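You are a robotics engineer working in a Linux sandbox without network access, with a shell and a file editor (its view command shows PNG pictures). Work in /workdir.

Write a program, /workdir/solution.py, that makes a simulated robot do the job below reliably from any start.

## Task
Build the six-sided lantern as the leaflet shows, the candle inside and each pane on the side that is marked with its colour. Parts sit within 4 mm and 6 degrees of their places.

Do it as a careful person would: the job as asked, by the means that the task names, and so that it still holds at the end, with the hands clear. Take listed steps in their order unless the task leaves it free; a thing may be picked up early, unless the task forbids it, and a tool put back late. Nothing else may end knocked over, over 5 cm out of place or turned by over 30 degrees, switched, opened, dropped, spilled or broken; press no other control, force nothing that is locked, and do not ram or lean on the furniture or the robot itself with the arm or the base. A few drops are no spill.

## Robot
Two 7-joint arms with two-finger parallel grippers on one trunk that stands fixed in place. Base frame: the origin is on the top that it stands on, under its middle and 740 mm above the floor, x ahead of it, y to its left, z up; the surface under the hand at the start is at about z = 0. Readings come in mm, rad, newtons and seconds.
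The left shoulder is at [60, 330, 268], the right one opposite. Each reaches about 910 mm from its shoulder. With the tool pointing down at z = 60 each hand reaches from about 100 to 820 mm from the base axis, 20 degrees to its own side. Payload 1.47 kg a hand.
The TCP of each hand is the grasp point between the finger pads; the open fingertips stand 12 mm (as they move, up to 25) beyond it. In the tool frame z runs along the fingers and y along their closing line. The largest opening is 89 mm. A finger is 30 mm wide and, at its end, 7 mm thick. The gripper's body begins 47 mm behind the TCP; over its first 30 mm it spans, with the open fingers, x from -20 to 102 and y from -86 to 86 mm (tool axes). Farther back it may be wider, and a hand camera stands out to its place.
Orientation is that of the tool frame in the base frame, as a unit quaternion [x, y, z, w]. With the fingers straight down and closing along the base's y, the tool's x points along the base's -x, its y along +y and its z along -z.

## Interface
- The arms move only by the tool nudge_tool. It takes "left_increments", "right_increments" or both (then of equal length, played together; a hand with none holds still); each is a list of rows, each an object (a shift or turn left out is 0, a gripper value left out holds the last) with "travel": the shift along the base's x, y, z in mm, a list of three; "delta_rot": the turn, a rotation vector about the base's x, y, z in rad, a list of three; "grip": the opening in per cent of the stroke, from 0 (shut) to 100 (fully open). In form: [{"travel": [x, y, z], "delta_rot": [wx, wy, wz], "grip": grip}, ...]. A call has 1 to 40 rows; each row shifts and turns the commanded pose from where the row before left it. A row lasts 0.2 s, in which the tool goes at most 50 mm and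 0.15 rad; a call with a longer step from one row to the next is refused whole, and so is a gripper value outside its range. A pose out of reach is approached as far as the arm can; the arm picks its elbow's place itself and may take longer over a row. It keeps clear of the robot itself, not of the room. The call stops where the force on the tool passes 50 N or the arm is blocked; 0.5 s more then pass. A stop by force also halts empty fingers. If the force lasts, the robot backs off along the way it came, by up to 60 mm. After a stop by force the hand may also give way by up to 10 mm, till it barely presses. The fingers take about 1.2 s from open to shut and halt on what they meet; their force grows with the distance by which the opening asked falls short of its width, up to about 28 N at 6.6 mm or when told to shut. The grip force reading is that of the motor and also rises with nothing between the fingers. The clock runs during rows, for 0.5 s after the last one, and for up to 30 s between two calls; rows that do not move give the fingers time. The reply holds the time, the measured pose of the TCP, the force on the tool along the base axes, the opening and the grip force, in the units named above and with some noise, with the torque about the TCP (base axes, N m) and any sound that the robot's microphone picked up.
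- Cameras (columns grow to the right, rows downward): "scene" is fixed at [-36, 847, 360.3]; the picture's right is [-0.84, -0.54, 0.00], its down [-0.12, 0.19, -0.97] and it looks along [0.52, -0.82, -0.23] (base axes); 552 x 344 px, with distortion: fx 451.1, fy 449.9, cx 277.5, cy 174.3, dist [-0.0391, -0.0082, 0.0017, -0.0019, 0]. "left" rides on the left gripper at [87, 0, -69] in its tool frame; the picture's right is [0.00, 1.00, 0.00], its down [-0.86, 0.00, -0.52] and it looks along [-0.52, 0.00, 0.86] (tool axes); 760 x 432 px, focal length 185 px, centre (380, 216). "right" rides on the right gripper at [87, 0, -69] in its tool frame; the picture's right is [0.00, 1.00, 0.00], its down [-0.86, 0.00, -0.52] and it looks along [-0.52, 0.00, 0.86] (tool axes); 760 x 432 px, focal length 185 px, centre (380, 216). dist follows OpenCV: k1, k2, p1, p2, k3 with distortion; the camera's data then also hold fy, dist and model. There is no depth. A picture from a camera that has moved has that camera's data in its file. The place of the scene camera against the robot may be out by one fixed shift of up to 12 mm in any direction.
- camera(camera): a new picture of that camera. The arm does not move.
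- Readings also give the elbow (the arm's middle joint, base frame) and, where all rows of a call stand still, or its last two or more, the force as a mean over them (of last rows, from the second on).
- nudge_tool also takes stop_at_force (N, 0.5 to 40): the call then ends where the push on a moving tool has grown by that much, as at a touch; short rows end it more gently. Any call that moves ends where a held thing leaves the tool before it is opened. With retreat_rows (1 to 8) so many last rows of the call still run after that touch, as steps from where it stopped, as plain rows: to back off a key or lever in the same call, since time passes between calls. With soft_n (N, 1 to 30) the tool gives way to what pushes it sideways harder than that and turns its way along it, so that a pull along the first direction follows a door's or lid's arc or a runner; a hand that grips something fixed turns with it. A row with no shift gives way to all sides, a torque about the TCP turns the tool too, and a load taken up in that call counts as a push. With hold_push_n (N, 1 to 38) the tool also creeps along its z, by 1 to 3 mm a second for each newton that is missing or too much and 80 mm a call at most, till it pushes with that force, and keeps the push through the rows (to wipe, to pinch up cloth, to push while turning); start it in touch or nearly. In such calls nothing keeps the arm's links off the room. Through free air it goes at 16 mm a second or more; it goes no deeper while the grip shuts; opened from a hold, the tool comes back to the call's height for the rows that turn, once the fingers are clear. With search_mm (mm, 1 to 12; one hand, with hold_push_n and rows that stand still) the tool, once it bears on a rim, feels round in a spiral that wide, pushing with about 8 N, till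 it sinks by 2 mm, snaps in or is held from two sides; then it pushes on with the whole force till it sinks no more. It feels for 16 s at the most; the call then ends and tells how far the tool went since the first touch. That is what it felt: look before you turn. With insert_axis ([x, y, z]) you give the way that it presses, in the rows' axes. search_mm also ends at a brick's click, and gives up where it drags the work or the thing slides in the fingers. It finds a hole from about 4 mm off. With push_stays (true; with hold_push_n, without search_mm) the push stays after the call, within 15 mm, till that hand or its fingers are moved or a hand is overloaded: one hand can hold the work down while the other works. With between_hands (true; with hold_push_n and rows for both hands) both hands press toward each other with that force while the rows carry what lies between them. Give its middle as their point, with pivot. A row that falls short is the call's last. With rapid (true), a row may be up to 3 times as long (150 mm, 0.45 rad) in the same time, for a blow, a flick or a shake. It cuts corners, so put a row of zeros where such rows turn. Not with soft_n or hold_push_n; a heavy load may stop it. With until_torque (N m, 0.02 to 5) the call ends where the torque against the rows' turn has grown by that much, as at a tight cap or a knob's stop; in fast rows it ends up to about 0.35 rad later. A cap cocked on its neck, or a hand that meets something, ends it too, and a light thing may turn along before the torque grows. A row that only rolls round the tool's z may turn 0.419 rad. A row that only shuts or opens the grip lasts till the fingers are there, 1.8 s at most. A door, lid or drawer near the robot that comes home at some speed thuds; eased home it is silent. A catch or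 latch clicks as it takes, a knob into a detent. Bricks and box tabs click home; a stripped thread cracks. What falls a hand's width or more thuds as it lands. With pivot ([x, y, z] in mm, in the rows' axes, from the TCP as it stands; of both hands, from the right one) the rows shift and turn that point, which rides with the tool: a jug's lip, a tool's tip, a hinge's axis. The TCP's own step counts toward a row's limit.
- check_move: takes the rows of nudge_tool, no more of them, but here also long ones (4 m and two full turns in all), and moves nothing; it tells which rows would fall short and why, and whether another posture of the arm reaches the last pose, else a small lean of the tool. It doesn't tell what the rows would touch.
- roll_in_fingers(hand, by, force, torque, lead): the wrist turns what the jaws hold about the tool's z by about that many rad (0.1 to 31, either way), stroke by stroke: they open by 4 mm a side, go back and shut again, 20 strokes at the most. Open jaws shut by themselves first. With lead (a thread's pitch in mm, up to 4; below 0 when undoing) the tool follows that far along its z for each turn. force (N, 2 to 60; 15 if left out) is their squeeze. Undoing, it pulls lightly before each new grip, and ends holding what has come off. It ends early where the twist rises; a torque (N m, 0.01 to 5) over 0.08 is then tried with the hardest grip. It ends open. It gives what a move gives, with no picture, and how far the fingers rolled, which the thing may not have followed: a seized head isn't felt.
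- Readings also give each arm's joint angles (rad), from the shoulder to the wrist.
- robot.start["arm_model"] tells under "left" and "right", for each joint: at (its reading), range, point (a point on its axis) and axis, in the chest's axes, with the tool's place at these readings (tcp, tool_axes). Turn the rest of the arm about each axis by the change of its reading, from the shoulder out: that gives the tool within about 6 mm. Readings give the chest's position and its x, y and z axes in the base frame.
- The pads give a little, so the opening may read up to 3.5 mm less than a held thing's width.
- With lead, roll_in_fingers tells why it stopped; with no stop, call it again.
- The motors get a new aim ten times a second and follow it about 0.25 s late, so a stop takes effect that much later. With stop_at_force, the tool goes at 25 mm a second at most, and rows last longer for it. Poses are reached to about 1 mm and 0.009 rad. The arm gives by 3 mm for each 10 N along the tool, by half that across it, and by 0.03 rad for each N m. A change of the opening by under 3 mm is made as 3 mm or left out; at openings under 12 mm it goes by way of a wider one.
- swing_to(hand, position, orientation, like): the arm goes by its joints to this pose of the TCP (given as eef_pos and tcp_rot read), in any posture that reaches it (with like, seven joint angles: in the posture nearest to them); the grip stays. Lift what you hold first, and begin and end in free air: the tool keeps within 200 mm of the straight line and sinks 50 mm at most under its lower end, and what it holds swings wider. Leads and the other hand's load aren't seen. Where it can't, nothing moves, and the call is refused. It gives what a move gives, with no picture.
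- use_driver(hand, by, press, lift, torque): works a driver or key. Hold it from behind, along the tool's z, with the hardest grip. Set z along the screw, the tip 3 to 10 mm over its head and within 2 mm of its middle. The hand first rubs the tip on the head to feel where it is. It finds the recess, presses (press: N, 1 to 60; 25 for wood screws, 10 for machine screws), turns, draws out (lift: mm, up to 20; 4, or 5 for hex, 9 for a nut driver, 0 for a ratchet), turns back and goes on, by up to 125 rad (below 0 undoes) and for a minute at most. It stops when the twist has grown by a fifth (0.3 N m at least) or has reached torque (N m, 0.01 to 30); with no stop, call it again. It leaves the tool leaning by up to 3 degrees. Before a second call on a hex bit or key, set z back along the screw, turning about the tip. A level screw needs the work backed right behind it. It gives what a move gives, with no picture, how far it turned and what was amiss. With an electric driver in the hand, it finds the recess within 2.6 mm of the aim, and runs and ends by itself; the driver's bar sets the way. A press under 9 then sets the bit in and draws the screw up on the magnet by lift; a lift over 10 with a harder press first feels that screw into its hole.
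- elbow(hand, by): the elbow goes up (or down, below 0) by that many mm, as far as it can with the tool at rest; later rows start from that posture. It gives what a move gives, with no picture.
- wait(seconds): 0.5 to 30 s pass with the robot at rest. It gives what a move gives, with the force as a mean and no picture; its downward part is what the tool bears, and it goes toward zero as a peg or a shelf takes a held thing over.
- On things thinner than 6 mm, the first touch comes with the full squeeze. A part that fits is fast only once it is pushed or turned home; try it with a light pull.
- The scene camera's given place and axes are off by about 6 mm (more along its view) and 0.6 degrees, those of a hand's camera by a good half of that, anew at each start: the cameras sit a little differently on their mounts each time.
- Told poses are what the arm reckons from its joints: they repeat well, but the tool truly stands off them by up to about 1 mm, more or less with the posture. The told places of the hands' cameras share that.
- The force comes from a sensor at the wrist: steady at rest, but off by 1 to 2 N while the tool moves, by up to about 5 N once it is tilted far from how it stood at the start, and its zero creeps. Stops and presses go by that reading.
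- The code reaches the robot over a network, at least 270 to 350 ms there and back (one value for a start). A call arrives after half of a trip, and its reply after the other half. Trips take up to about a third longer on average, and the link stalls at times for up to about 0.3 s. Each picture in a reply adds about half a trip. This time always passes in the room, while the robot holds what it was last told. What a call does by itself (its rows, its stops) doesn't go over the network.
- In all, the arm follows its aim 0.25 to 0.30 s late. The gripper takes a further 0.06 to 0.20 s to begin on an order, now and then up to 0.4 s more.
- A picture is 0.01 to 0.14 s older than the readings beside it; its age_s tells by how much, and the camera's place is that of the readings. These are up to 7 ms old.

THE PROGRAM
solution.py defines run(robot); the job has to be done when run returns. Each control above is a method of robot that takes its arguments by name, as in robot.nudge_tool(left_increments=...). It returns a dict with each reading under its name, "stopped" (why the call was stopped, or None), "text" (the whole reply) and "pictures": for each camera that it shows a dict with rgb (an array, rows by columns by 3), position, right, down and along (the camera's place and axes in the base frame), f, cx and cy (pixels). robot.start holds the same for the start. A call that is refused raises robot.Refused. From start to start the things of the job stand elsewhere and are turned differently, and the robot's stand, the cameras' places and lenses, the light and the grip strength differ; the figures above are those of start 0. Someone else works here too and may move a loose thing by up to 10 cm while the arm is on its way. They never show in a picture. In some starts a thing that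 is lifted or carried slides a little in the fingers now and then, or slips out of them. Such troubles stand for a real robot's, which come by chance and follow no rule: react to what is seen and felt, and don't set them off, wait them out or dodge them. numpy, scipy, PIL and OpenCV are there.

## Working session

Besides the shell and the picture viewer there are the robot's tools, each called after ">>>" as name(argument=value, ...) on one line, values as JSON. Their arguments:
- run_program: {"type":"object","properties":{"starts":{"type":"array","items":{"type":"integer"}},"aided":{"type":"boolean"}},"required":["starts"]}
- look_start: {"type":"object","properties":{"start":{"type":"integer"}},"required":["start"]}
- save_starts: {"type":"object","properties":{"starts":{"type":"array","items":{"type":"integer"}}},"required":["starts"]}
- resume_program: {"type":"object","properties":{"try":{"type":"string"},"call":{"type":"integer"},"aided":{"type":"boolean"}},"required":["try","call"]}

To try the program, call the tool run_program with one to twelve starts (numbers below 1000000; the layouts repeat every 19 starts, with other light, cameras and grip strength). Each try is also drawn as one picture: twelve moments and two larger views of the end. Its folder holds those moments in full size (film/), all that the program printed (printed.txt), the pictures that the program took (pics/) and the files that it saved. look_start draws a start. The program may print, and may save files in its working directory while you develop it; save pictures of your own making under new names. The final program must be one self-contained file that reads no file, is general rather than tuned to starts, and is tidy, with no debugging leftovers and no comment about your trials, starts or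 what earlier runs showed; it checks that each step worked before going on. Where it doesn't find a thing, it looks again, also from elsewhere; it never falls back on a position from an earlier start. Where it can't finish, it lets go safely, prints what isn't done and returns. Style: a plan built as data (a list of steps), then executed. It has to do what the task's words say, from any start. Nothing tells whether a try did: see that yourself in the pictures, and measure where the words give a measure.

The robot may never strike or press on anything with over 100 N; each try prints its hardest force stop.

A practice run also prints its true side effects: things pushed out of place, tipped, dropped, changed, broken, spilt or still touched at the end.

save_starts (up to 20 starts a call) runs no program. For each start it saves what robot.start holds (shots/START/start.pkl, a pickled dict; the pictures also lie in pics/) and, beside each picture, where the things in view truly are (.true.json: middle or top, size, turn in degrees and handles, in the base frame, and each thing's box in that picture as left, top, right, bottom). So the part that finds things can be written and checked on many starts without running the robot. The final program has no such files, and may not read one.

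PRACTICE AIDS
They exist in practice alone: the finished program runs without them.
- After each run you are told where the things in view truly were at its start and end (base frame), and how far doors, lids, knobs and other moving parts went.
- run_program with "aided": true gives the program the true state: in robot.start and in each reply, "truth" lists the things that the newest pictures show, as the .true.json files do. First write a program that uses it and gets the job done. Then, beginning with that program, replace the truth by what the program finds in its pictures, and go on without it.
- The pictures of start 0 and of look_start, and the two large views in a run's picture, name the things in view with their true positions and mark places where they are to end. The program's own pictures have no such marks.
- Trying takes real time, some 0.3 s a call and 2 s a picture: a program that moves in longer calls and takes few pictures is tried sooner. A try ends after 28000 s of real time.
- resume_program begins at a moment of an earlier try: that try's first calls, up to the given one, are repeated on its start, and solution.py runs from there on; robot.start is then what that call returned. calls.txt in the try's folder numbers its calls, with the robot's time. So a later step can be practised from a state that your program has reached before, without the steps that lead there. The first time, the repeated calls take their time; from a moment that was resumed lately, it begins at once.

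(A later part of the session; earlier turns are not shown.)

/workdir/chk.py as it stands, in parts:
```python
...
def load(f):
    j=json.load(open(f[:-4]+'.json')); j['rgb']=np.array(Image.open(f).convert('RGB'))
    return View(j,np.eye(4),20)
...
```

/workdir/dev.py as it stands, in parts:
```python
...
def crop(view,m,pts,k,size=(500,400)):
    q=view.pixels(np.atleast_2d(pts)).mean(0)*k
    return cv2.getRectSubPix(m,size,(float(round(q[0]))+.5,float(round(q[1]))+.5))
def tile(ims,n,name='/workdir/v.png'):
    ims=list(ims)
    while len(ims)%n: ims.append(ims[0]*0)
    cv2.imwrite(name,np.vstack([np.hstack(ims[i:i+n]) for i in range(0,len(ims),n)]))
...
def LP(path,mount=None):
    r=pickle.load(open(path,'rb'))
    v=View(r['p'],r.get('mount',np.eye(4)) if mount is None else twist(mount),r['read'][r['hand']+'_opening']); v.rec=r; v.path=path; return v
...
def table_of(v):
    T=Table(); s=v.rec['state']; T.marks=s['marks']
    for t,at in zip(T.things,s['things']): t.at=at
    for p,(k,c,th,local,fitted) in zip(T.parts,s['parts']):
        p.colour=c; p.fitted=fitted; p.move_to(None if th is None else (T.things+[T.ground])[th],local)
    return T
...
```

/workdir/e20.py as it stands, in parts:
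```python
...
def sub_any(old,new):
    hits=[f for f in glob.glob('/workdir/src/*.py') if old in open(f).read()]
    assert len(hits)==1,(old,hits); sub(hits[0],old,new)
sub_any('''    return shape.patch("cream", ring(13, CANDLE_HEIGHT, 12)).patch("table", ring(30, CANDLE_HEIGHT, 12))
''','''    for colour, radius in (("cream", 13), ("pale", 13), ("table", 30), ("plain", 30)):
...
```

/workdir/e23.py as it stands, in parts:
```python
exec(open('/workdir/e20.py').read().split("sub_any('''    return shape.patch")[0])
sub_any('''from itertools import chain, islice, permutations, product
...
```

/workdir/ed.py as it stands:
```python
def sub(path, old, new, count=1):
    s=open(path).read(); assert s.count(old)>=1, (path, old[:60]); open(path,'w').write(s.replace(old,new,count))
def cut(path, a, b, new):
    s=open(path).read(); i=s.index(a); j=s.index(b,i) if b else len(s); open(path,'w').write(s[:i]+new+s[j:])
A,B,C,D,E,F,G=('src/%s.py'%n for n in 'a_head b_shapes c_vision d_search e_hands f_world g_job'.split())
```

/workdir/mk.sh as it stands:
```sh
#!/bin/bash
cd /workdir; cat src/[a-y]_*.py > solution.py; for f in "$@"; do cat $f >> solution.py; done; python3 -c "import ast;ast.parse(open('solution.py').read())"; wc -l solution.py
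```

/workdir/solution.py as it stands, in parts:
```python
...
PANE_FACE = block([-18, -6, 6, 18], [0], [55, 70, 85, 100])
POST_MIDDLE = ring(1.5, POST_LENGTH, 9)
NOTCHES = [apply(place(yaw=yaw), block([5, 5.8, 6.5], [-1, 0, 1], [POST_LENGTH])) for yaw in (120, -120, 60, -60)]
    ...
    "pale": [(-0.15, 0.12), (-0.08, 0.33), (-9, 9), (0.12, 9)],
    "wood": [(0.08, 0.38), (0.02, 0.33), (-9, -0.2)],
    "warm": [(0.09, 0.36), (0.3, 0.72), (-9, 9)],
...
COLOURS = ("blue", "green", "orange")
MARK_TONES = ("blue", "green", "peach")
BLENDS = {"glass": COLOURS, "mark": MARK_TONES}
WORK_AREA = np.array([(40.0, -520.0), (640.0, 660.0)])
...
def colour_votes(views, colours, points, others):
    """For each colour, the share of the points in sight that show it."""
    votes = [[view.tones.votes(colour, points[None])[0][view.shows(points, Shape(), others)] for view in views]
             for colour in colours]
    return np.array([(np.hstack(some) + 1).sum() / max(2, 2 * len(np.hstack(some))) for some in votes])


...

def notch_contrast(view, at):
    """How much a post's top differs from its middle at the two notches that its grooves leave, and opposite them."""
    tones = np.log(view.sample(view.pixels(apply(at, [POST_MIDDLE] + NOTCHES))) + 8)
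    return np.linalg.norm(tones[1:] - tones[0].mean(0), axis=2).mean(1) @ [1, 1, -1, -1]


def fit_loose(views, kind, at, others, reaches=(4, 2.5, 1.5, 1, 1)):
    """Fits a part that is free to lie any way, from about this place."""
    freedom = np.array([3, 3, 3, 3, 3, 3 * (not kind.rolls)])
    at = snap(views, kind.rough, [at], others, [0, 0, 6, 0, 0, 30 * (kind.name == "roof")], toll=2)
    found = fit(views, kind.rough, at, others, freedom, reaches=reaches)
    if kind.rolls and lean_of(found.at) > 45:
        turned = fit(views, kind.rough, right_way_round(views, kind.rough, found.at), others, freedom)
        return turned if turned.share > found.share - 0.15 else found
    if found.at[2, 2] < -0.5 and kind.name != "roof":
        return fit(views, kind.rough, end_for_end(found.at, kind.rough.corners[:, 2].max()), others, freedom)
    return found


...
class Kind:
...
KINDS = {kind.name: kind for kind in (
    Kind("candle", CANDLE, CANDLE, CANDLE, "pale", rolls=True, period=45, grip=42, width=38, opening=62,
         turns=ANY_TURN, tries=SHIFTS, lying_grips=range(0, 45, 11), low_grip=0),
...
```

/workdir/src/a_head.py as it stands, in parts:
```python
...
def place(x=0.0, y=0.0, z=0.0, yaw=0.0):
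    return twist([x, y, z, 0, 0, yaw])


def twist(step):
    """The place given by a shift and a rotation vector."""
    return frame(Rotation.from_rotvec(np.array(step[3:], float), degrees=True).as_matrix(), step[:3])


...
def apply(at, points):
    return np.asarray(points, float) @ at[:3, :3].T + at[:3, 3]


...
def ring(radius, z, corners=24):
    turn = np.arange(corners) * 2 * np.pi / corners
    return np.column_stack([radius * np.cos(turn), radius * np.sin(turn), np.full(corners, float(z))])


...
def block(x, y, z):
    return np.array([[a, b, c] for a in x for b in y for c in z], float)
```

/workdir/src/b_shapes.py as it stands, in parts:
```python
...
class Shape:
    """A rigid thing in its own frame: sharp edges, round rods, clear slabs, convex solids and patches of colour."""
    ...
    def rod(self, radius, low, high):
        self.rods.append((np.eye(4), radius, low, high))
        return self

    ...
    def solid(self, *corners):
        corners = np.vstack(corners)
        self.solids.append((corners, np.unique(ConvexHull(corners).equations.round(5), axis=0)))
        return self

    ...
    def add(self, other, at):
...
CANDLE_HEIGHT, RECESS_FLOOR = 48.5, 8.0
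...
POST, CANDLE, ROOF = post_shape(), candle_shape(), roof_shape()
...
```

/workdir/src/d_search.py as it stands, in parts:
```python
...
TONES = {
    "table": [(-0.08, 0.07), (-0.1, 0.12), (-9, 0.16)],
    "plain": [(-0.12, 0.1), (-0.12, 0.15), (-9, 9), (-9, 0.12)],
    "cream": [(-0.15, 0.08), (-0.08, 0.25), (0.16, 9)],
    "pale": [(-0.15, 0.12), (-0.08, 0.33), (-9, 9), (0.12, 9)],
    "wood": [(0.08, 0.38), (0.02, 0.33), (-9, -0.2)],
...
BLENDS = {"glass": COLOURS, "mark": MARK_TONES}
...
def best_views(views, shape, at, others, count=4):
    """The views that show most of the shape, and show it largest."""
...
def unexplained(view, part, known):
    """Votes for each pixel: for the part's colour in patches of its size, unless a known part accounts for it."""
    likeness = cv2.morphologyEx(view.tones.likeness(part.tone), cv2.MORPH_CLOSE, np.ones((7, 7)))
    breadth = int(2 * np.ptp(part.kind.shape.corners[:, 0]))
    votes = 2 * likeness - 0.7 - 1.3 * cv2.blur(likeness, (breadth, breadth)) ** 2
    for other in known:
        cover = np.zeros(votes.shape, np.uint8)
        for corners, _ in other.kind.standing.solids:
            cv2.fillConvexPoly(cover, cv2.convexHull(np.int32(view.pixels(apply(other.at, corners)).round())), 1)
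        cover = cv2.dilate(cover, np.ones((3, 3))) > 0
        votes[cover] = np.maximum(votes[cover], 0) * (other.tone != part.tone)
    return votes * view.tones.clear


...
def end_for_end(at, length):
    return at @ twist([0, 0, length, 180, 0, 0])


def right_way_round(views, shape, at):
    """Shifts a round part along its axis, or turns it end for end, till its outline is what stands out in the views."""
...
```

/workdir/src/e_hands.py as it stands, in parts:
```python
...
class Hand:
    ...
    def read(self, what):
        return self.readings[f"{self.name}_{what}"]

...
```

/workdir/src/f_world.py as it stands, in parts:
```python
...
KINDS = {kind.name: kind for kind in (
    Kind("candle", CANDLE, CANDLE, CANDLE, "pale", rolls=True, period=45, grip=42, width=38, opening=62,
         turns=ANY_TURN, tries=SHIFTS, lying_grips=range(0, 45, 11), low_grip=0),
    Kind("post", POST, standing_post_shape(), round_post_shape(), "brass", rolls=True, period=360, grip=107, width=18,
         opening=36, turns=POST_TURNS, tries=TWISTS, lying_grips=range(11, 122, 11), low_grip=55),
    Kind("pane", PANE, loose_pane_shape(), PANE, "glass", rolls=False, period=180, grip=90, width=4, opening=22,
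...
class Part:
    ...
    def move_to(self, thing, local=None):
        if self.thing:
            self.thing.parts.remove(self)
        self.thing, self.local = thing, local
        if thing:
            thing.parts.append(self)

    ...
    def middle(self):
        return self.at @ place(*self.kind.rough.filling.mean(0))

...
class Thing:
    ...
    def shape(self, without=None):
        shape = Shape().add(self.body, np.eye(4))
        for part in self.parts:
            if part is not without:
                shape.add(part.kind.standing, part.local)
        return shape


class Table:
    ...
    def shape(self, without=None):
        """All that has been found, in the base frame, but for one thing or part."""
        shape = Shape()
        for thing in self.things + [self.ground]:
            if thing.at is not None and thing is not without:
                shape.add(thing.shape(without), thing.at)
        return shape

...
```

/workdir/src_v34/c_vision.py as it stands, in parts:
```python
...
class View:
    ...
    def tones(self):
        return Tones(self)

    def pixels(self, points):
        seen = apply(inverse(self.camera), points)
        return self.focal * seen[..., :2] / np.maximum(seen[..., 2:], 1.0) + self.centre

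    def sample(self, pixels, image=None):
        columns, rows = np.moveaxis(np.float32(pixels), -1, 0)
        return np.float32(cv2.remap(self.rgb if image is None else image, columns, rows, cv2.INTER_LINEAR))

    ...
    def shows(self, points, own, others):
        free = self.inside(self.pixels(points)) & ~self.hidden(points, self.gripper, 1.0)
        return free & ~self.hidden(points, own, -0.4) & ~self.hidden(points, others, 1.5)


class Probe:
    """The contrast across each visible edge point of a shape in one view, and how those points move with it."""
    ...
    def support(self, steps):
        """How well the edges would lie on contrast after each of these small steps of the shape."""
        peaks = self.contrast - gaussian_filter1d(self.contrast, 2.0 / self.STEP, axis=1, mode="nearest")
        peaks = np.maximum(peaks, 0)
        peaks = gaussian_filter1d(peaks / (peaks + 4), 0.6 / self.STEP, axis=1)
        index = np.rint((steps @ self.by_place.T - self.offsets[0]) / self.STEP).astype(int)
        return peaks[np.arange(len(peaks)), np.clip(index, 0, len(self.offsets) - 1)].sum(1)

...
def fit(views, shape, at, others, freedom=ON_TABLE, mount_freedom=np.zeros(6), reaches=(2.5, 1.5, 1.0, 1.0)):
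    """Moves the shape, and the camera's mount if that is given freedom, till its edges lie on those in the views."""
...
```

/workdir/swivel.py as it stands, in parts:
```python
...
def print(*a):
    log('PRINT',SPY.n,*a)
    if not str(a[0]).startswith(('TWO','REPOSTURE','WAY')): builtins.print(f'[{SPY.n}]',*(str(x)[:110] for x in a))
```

View /workdir/v.png

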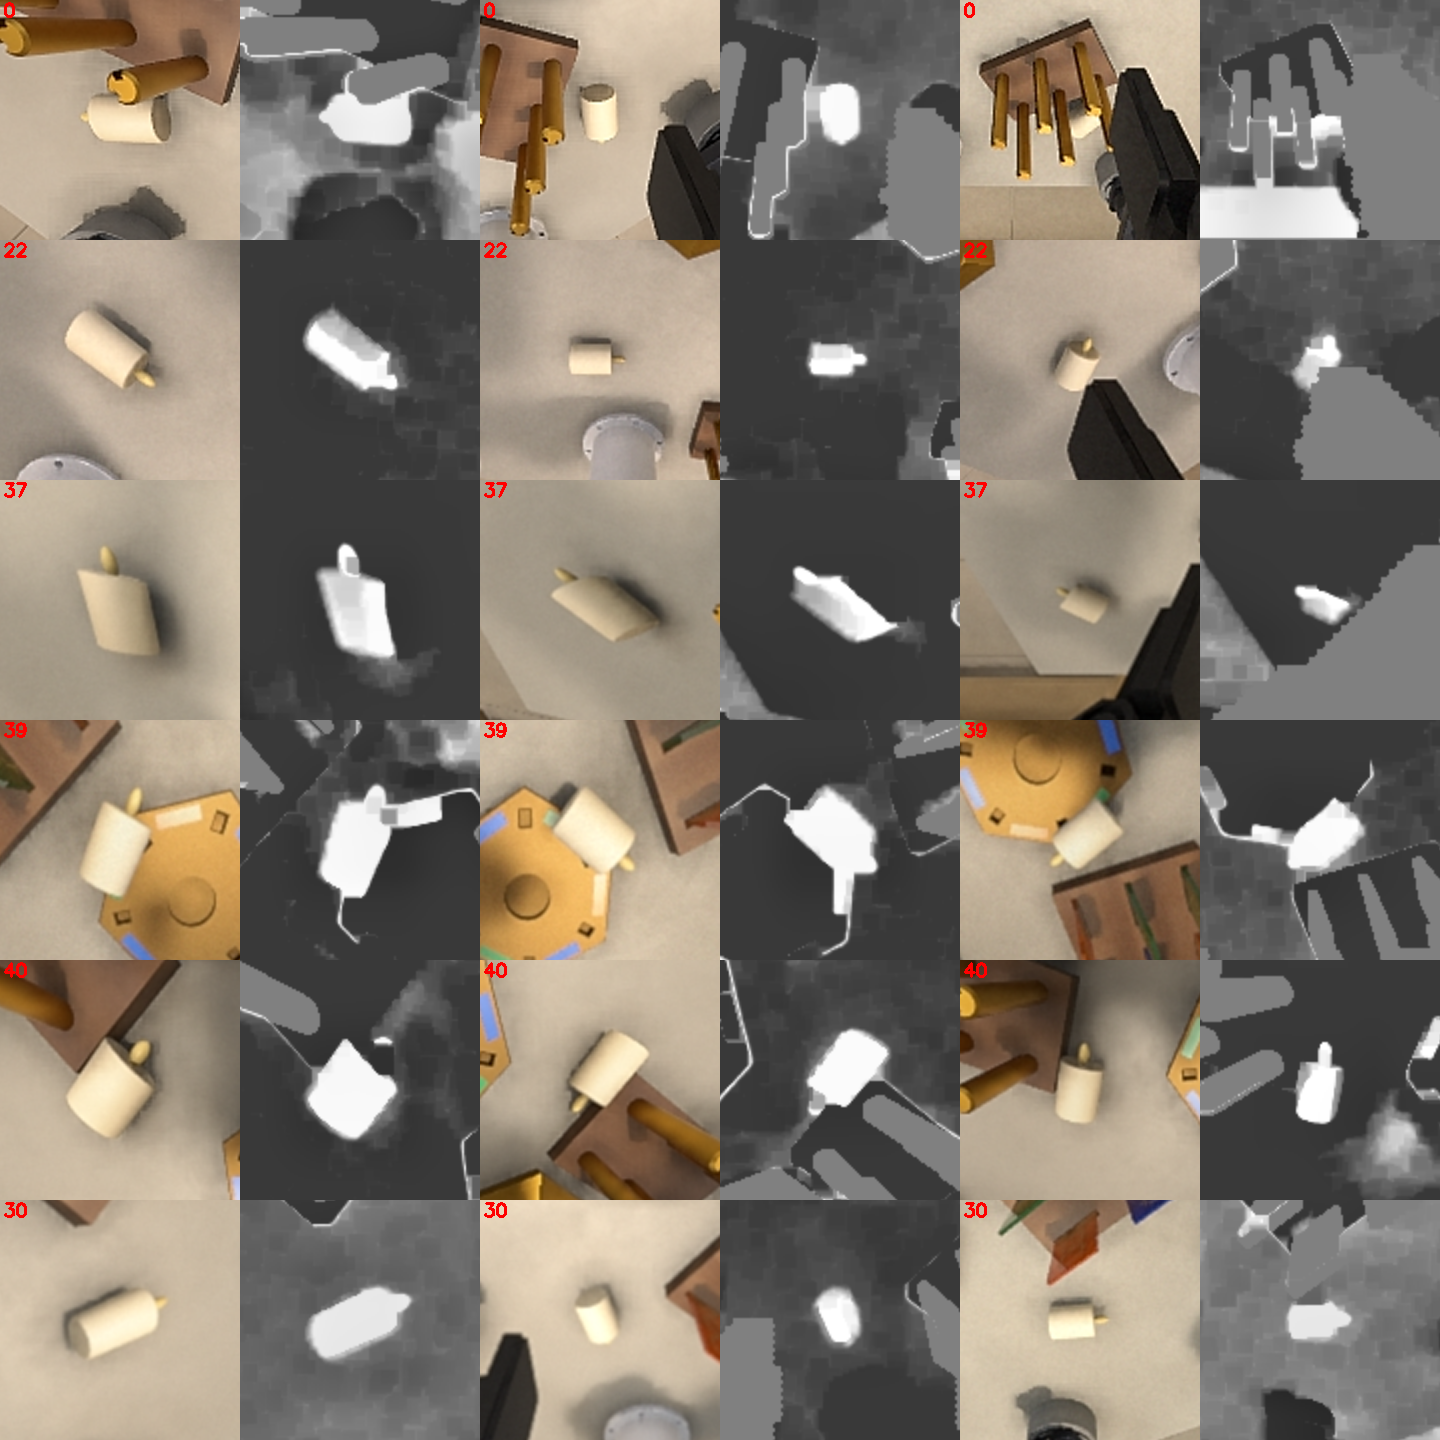

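```bash
cd /workdir && export OMP_NUM_THREADS=1 && cat > patch103.py <<'EOF'
TONES["ivory"]=[(-0.08,0.1),(0.048,0.25),(-0.5,9)]
TONES["bright"]=[(-0.18,0.08),(-0.12,0.22),(0.26,9)]
BLENDS["wax"]=("ivory","bright")
KINDS["candle"].tone="wax"
EOF
time timeout 570 python3 t103.py
```

```text
22 063_start127/p053.pkl [214.0, 418.0, 19.0] k7 err 18.6 tilt 90 16s
25 063_start128/p113.pkl [361.0, 120.0, 19.0] k7 err 2.9 tilt 84 15s
30 064_start1000/p049.pkl [160.0, -118.0, 19.0] k7 err 9.5 tilt 86 15s
32 064_start1002/p051.pkl [448.0, -132.0, 19.0] k7 err 16.9 tilt 90 14s
35 064_start1005/p047.pkl [205.0, 115.0, 19.0] k7 err 19.1 tilt 94 15s
36 064_start1006/p049.pkl [360.0, 49.0, 19.0] k7 err 2.0 tilt 98 15s
38 064_start1008/p046.pkl [162.0, 107.0, 41.0] k7 err 3.9 tilt 83 15s
39 064_start1009/p047.pkl [277.0, 84.0, 41.0] k7 err 17.7 tilt 95 15s
41 bad 8 late 1 [1.7 0. ]
real	5m35.634s
user	10m40.150s
sys	0m11.510s
```

```bash
cd /workdir && export OMP_NUM_THREADS=1 && cat > t106.py <<'EOF'
exec(open('dev.py').read())
exec(open('patch103.py').read())
S=[s for s in pickle.load(open('candleset.pkl','rb')) if s[2]['centre'][2]>0]
FL=Shape()
for z in np.arange(52,66,1.5): FL.rod(4.5*np.sqrt(1-((z-58)/10)**2),z-1,z+1)
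out=[]
for n,(F,i,t) in enumerate(S):
    if t['tilt']!=90 or n in range(12,21): continue
    V=[LP(f) for f in F[:7]]; T=table_of(V[-1]); part=T.parts[i]; part.move_to(None); others=T.shape()
    c=np.array(t['centre'])
    cand=[place(*c,yaw)@twist([0,0,0,90,0,0])@place(z=-34) for yaw in range(0,360,10)]
    V=best_views(V,CANDLE,cand[0],others)
    fs=[fit(V,CANDLE,a,others,np.array([1,1,1,3,3,0]),reaches=(2.5,1.5,1)) for a in cand]
    f=max(fs,key=lambda f:f.share*f.count-30*np.linalg.norm(apply(f.at,[0,0,34])-c)/3)
    at=f.at; fl=end_for_end(at,CANDLE_HEIGHT); out.append((n,at))
    def sup(a):
        o=Shape().add(others,np.eye(4)).add(Shape().solid(ring(18.7,0),ring(19,CANDLE_HEIGHT)),a)
        steps=np.pad(block([-1.5,0,1.5],[-1.5,0,1.5],[0]),((0,0),(0,3)))
        P=[Probe(v,FL,a,o,16) for v in V]
        return sum(p.support(steps).max() for p in P)/max(1,sum(len(p.contrast) for p in P)),sum(len(p.contrast) for p in P)
    def col(a):
        pts=apply(a,block([0],[0],range(54,64,2))); o=Shape().add(others,np.eye(4)).add(Shape().solid(ring(18.7,0),ring(19,CANDLE_HEIGHT)),a)
        r=[v.sample(v.pixels(pts)[None],np.float32(v.tones.ratios))[0][v.shows(pts,Shape(),o)] for v in V]
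        r=np.vstack(r); return np.median(r,0)[:3] if len(r) else None
    rw=right_way_round(V,CANDLE,at)
    print(n,'s%.2f err %.1f'%(f.share,np.linalg.norm(apply(at,[0,0,34])-c)),'rwr',rw[:3,2]@at[:3,2]>0,'edge %.2f %d | %.2f %d'%(*sup(at),*sup(fl)),col(at),col(fl))
pickle.dump(out,open('t106.pkl','wb'))
EOF
time timeout 570 python3 t106.py
```

```text
0 s0.90 err 1.3 rwr True edge 0.42 6 | 0.16 80 None [ 0.05  0.13 -0.49]
2 s0.76 err 1.9 rwr True edge 0.46 76 | 0.10 60 [ 0.07  0.28 -0.21] [ 0.01  0.02 -0.24]
3 s0.81 err 0.6 rwr True edge 0.57 68 | 0.15 34 [ 0.06  0.27 -0.01] [-0.01 -0.02 -0.27]
4 s0.75 err 2.1 rwr True edge 0.53 44 | 0.11 64 [0.07 0.27 0.03] [-0.    0.02 -0.34]
5 s0.71 err 1.4 rwr True edge 0.40 66 | 0.14 76 [0.06 0.21 0.19] [-0.   -0.01  0.1 ]
6 s0.77 err 0.4 rwr True edge 0.41 76 | 0.12 68 [0.05 0.27 0.2 ] [-0.    0.01 -0.19]
7 s0.66 err 1.3 rwr True edge 0.53 70 | 0.13 58 [0.06 0.26 0.11] [ 0.01  0.02 -0.1 ]
8 s0.81 err 2.2 rwr True edge 0.45 74 | 0.11 76 [ 0.07  0.28 -0.44] [ 0.    0.01 -0.33]
9 s0.84 err 1.0 rwr True edge 0.54 80 | 0.08 49 [ 0.05  0.29 -0.28] [ 0.02  0.04 -0.54]
10 s0.75 err 1.4 rwr True edge 0.43 74 | 0.11 60 [ 0.06  0.26 -0.01] [ 0.   -0.04 -0.04]
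11 s0.71 err 2.1 rwr True edge 0.52 76 | 0.13 58 [0.03 0.21 0.12] [-0.01 -0.01 -0.04]
21 s0.75 err 2.4 rwr True edge 0.58 52 | 0.09 65 [0.01 0.24 0.08] [-0.    0.   -0.14]
22 s0.72 err 1.5 rwr False edge 0.47 80 | 0.13 18 [ 0.05  0.22 -0.26] [-0.01 -0.    0.07]
23 s0.79 err 1.0 rwr True edge 0.45 80 | 0.25 58 [ 0.06  0.23 -0.04] [ 0.01 -0.03 -0.52]
24 s0.82 err 1.2 rwr True edge 0.51 72 | 0.10 56 [0.05 0.26 0.09] [-0.04 -0.06 -0.06]
25 s0.74 err 2.5 rwr True edge 0.54 62 | 0.13 72 [0.03 0.24 0.19] [-0.01 -0.   -0.13]
26 s0.79 err 0.8 rwr True edge 0.48 70 | 0.10 74 [0.06 0.27 0.04] [-0.01 -0.01 -0.15]
27 s0.74 err 2.0 rwr True edge 0.52 74 | 0.10 62 [ 0.06  0.28 -0.01] [ 0.01  0.02 -0.12]
28 s0.78 err 1.0 rwr True edge 0.38 70 | 0.17 56 [ 0.08  0.28 -0.17] [-0.01  0.   -0.4 ]
29 s0.75 err 1.9 rwr True edge 0.45 74 | 0.13 70 [0.05 0.25 0.16] [-0.03 -0.04 -0.26]
30 s0.66 err 3.3 rwr True edge 0.31 24 | 0.18 80 [0.02 0.21 0.15] [-0.    0.03 -0.16]
31 s0.69 err 1.4 rwr True edge 0.39 46 | 0.12 80 [-0.01  0.2   0.32] [0.18 0.48 0.  ]
32 s0.74 err 1.6 rwr False edge 0.56 46 | 0.18 66 [ 0.06  0.26 -0.16] [-0.    0.03 -0.25]
33 s0.81 err 1.6 rwr True edge 0.60 78 | 0.18 38 [0.06 0.25 0.12] [-0.    0.02 -0.24]
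34 s0.83 err 0.9 rwr True edge 0.59 58 | 0.14 42 [ 0.06  0.27 -0.14] [ 0.    0.02 -0.33]
35 s0.67 err 2.6 rwr True edge 0.48 38 | 0.18 80 [0.02 0.2  0.36] [-0.01 -0.01 -0.22]
36 s0.65 err 2.0 rwr True edge 0.51 45 | 0.15 58 [ 0.06  0.25 -0.06] [ 0.02  0.03 -0.39]
37 s0.59 err 0.9 rwr True edge 0.36 63 | 0.14 60 [ 0.03  0.18 -0.2 ] [-0.01 -0.   -0.18]
38 s0.72 err 0.7 rwr True edge 0.43 49 | 0.19 78 [0.02 0.23 0.36] [ 0.17  0.43 -0.01]
39 s0.73 err 2.2 rwr False edge 0.53 58 | 0.33 74 [0.02 0.22 0.32] [-0.01 -0.01 -0.32]
40 s0.74 err 0.6 rwr False edge 0.68 80 | 0.11 54 [0.06 0.25 0.18] [-0.   -0.    0.07]
real	0m31.238s
user	0m31.033s
sys	0m0.177s
```

```bash
cd /workdir && export OMP_NUM_THREADS=1 && cp -r src src_v35 && cp solution.py sol_v35.py && rm patch103.py && cat > e24.py <<'EOF'
exec(open('/workdir/e20.py').read().split("sub_any('''    return shape.patch")[0])
sub_any('''    "wood": [(0.08''','''    "ivory": [(-0.08, 0.1), (0.048, 0.25), (-0.5, 9)],
    "white": [(-0.18, 0.08), (-0.12, 0.22), (0.26, 9)],
    "flame": [(-0.06, 0.13), (0.14, 0.35), (-9, 9)],
    "wood": [(0.08''')
sub_any('''BLENDS = {"glass": COLOURS, "mark": MARK_TONES}''','''BLENDS = {"glass": COLOURS, "mark": MARK_TONES, "wax": ("ivory", "white")}''')
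sub_any('''Kind("candle", CANDLE, CANDLE, CANDLE, "pale",''','''Kind("candle", CANDLE, CANDLE, CANDLE, "wax",''')
sub_any('''POST_MIDDLE = ring''','''FLAME = block([-2, 2], [-2, 2], [55, 59, 63])
POST_MIDDLE = ring''')
sub_any('''def notch_contrast(view, at):''','''def turned_by_flame(views, at, others):
    """Turns a lying candle end for end if the views show its flame at the other end."""
    ends = at, end_for_end(at, CANDLE_HEIGHT)
    return max(ends, key=lambda end: colour_votes(views, ["flame"], apply(end, FLAME), others)[0])


def notch_contrast(view, at):''')
sub_any('''        return turned if turned.share > found.share - 0.15 else found
''','''        found = turned if turned.share > found.share - 0.15 else found
        return found._replace(at=turned_by_flame(views, found.at, others)) if kind.name == "candle" else found
''')
EOF
python3 e24.py && (nohup python3 t103.py > t103.out 2>&1 &) ; cat > t107.py <<'EOF'
exec(open('dev.py').read())
import re
def num(f): return int(re.findall(r'p(\d+).pkl',f)[0])
A=[];B=[]
for d in sorted(glob.glob('runs/0[2-6]*_start*')):
    F=sorted(glob.glob(d+'/p*.pkl'),key=num)[12:30]; prev=None
    for f in F:
        try: r=pickle.load(open(f,'rb'))
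        except Exception: continue
        if 'state' not in r: break
        if r['tag'].startswith('confirm'):
            v=LP(f); T=table_of(v); part=[p for p in T.parts if p.kind.name=='candle'][0]
            if part.thing is T.plinth:
                pts=apply(part.at,CANDLE.filling); o=T.shape(without=part)
                A.append(colour_votes([v],['pale','wax'],pts,o))
                if prev: B.append(colour_votes([LP(prev)],['pale','wax'],pts,o))
            break
        if r['tag'].startswith('watch<close_in'): prev=f
A=np.array(A);B=np.array(B); print(len(A),len(B))
print('seated',np.percentile(A,[0,2,10,50],axis=0).T); print('empty',np.percentile(B,[50,90,98,100],axis=0).T)
EOF
timeout 500 python3 t107.py
```

```text
64 37
seated [[0.33 0.41 0.45 0.57]
 [0.09 0.1  0.25 0.62]]
empty [[0.   0.16 0.18 0.18]
 [0.   0.07 0.14 0.14]]
```

```bash
cd /workdir && export OMP_NUM_THREADS=1 && cat > t108.py <<'EOF'
exec(open('dev.py').read())
import re
def num(f): return int(re.findall(r'p(\d+).pkl',f)[0])
ims=[]
for d in sorted(glob.glob('runs/0[2-6]*_start*')):
    F=sorted(glob.glob(d+'/p*.pkl'),key=num)[12:30]
    for f in F:
        try: r=pickle.load(open(f,'rb'))
        except Exception: continue
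        if 'state' not in r: break
        if r['tag'].startswith('confirm'):
            v=LP(f); T=table_of(v); part=[p for p in T.parts if p.kind.name=='candle'][0]
            if part.thing is T.plinth:
                pts=apply(part.at,CANDLE.filling); o=T.shape(without=part)
                a=colour_votes([v],['pale','wax'],pts,o)
                if a[1]<0.33:
                    pts=pts[v.shows(pts,Shape(),o)]; R=v.sample(v.pixels(pts)[None],np.float32(v.tones.ratios))[0]
                    print(f,a,np.percentile(R,[20,50,80],axis=0).T.ravel())
                    ims.append(crop(v,cv2.resize(v.rgb[...,::-1],None,fx=2,fy=2),part.middle[:3,3],2,(240,240)))
            break
tile(ims,5)
EOF
timeout 500 python3 t108.py; cat t103.out
```

```text
runs/022_start22/p077.pkl [0.76 0.31] [-0.07 -0.07 -0.04  0.02  0.03  0.06 -0.11  0.05  0.16  0.09  0.31  0.49]
runs/022_start28/p053.pkl [0.6  0.09] [-0.04 -0.03 -0.01 -0.05 -0.05 -0.01 -0.14  0.03  0.12  0.04  0.22  0.36]
runs/025_start9/p058.pkl [0.6 0.1] [-0.07 -0.06 -0.03 -0.05 -0.04 -0.   -0.17  0.01  0.09  0.01  0.19  0.34]
runs/028_start9/p083.pkl [0.54 0.09] [-0.08 -0.07 -0.04 -0.06 -0.05 -0.01 -0.17  0.01  0.09 -0.    0.2   0.36]
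runs/034_start35/p073.pkl [0.61 0.29] [-0.04 -0.04 -0.02  0.01  0.02  0.05 -0.04  0.14  0.2   0.01  0.16  0.31]
runs/035_start43/p069.pkl [0.43 0.26] [-0.01 -0.    0.02  0.01  0.03  0.05 -0.17 -0.02  0.09 -0.08  0.09  0.27]
runs/035_start47/p058.pkl [0.6  0.11] [-0.03 -0.02 -0.01 -0.04 -0.03 -0.   -0.19  0.01  0.1   0.01  0.18  0.35]
runs/036_start54/p057.pkl [0.53 0.21] [-0.01 -0.    0.02  0.    0.01  0.04 -0.16 -0.    0.09 -0.04  0.14  0.31]
runs/039_start65/p058.pkl [0.46 0.25] [-0.01 -0.    0.02  0.01  0.03  0.05 -0.11  0.03  0.13 -0.06  0.1   0.29]
runs/039_start70/p061.pkl [0.65 0.13] [-0.05 -0.05 -0.02 -0.01  0.    0.04 -0.13  0.03  0.13 -0.01  0.23  0.39]
runs/058_start111/p071.pkl [0.73 0.28] [-0.02 -0.01  0.01 -0.    0.01  0.03 -0.05  0.13  0.22  0.08  0.28  0.48]
runs/062_start119/p058.pkl [0.59 0.24] [-0.01  0.    0.03  0.01  0.02  0.05 -0.23 -0.05  0.03  0.    0.17  0.39]
```

View /workdir/v.png

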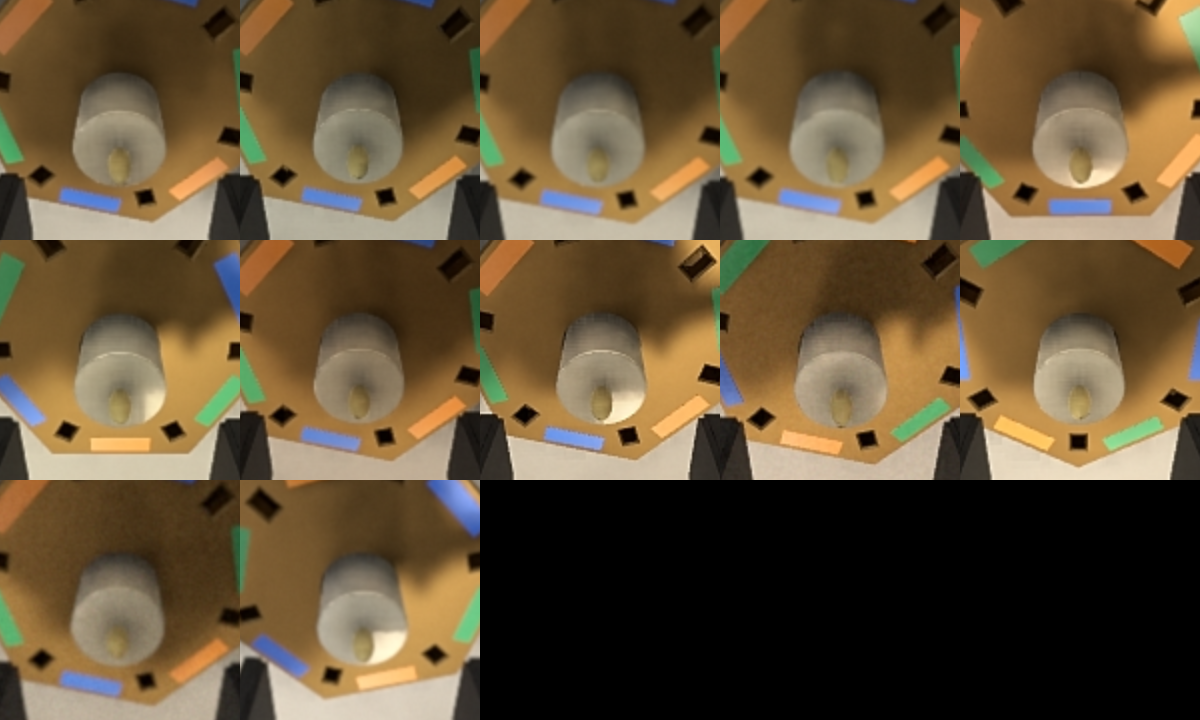

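```bash
cd /workdir && export OMP_NUM_THREADS=1 && sleep 200; cat t103.out; cat > e25.py <<'EOF'
exec(open('/workdir/e20.py').read().split("sub_any('''    return shape.patch")[0])
sub_any('''Kind("candle", CANDLE, CANDLE, CANDLE, "wax",''','''Kind("candle", CANDLE, CANDLE, CANDLE, "pale",''')
sub_any('''    likeness = cv2.morphologyEx(view.tones.likeness(part.tone), cv2.MORPH_CLOSE, np.ones((7, 7)))
''','''    tone = "wax" if part.kind.name == "candle" else part.tone       # a lit patch of the table is pale, too
    likeness = cv2.morphologyEx(view.tones.likeness(tone), cv2.MORPH_CLOSE, np.ones((7, 7)))
''')
EOF
pgrep -f t103.py
```

```text
5081
5085
5086
```

```bash
cd /workdir && export OMP_NUM_THREADS=1 && while pgrep -f t103.py >/dev/null; do sleep 3; done; cat t103.out; python3 e25.py && time timeout 450 python3 t103.py
```

```text
0 025_start3/p069.pkl [124.0, 87.0, 19.0] k7 err 19.1 tilt 93 21s
25 063_start128/p113.pkl [361.0, 120.0, 19.0] k7 err 2.9 tilt 84 15s
30 064_start1000/p049.pkl [160.0, -118.0, 19.0] k7 err 9.5 tilt 86 16s
36 064_start1006/p049.pkl [360.0, 49.0, 19.0] k7 err 2.0 tilt 98 17s
38 064_start1008/p046.pkl [162.0, 107.0, 41.0] k7 err 3.9 tilt 83 16s
41 bad 5 late 1 [1.61 0.  ]
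0 025_start3/p069.pkl [124.0, 87.0, 19.0] k7 err 19.0 tilt 93 15s
4 035_start39/p047.pkl [395.0, 43.0, 19.0] k7 err 2.2 tilt 97 15s
25 063_start128/p113.pkl [361.0, 120.0, 19.0] k7 err 2.9 tilt 84 15s
29 063_start130/p085.pkl [410.0, -79.0, 19.0] k7 err 4.5 tilt 81 15s
30 064_start1000/p049.pkl [160.0, -118.0, 19.0] k7 err 9.5 tilt 86 14s
36 064_start1006/p049.pkl [360.0, 49.0, 19.0] k7 err 1.9 tilt 99 16s
38 064_start1008/p046.pkl [162.0, 107.0, 41.0] k7 err 3.9 tilt 83 15s
41 bad 7 late 1 [1.77 0.  ]
real	5m20.659s
user	10m13.549s
sys	0m9.499s
```

```bash
cd /workdir && export OMP_NUM_THREADS=1 && cat > e26.py <<'EOF'
exec(open('/workdir/e20.py').read().split("sub_any('''    return shape.patch")[0])
sub_any('''    ends = at, end_for_end(at, CANDLE_HEIGHT)
    return max(ends, key=lambda end: colour_votes(views, ["flame"], apply(end, FLAME), others)[0])
''','''    turned = end_for_end(at, CANDLE_HEIGHT)
    here, there = (colour_votes(views, ["flame"], apply(end, FLAME), others)[0] for end in (at, turned))
    return turned if there > here + 0.25 else at
''')
EOF
python3 e26.py && time timeout 450 python3 t103.py
```

```text
4 035_start39/p047.pkl [395.0, 43.0, 19.0] k7 err 2.2 tilt 97 15s
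25 063_start128/p113.pkl [361.0, 120.0, 19.0] k7 err 2.9 tilt 84 15s
29 063_start130/p085.pkl [410.0, -79.0, 19.0] k7 err 4.5 tilt 81 15s
30 064_start1000/p049.pkl [160.0, -118.0, 19.0] k7 err 9.5 tilt 86 15s
36 064_start1006/p049.pkl [360.0, 49.0, 19.0] k7 err 1.9 tilt 99 15s
38 064_start1008/p046.pkl [162.0, 107.0, 41.0] k7 err 3.9 tilt 83 14s
41 bad 6 late 1 [1.7 0. ]
real	5m15.429s
user	10m5.718s
sys	0m9.401s
```

```bash
cd /workdir && cat inject0.py; echo ------; cat cdrop.py; echo -----; cat only1.py
```

```text
# ======== development faults
put0=Builder.put; DONE=set(); PICK={}
def put(B,hand,seat):
    n=sum(p.fitted for p in B.table.parts)
    if not PICK:
        rng=np.random.default_rng(int(abs(B.table.plinth.at[0,3])*1000))
        PICK.update(rng=rng,drops={int(rng.integers(1,7)),int(rng.integers(7,10)),int(rng.integers(10,13)),0})
    if n not in DONE and seat.thing is B.table.plinth:
        DONE.add(n); rng=PICK['rng']
        if n in PICK['drops']:
            end=at_height(seat.thing.at@seat.local@inverse(hand.held),280)
            path=hand.arc(hand.at,end); u=rng.uniform(-0.2,1.1); k=max(0,int(min(u,1)*len(path))-2)
            rows=rows_along(hand.at,path); still=[{"travel":[0,0,0]}]
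            hand.send(rows[:k]+[dict(r,grip=min(100,(hand.grasp.width+14)/0.89)) for r in (rows[k:k+4] if u>0 else still*3)])
            hand.grip(hand.grasp.opening)
            raise Trouble('INJECTED DROP u %.2f'%u)
    return put0(B,hand,seat)
Builder.put=put
------

# ======== data collection: drop the candle on its way, then take the search pictures
def run0(robot):
    B=Builder(robot); B.survey(); T=B.table; part=T.spare('candle')[0]; seats=T.free_seats(PLAN[0])
    rng=np.random.default_rng(int(abs(T.plinth.at[0,3])*1000))
    for _ in range(4):
        try:
            way=B.approach(ways(T,part,seats,B.hands))
            if B.take(way): break
        except Trouble as t: print(t); return
    hand,seat=way.hand,way.seat
    end=at_height(seat.thing.at@seat.local@inverse(hand.held),280)
    path=hand.arc(hand.at,end); u=rng.uniform(0.1,1.1); k=max(0,int(min(u,1)*len(path))-2)
    rows=rows_along(hand.at,path)
    hand.send(rows[:k]+[dict(r,grip=min(100,(hand.grasp.width+14)/0.89)) for r in rows[k:k+4]])
    hand.let_go()
    def look_for():
        B.look_round(part.left_at); B.look_over(LOOK_OUTS[0]); B.look_over(LOOK_OUTS[1])
    look_for()
    print('DROPPED',strays())
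-----

PLAN=PLAN[:1]
```

```bash
cd /workdir && ./mk.sh spy.py inject0.py only1.py
```

```text
2132 solution.py
```

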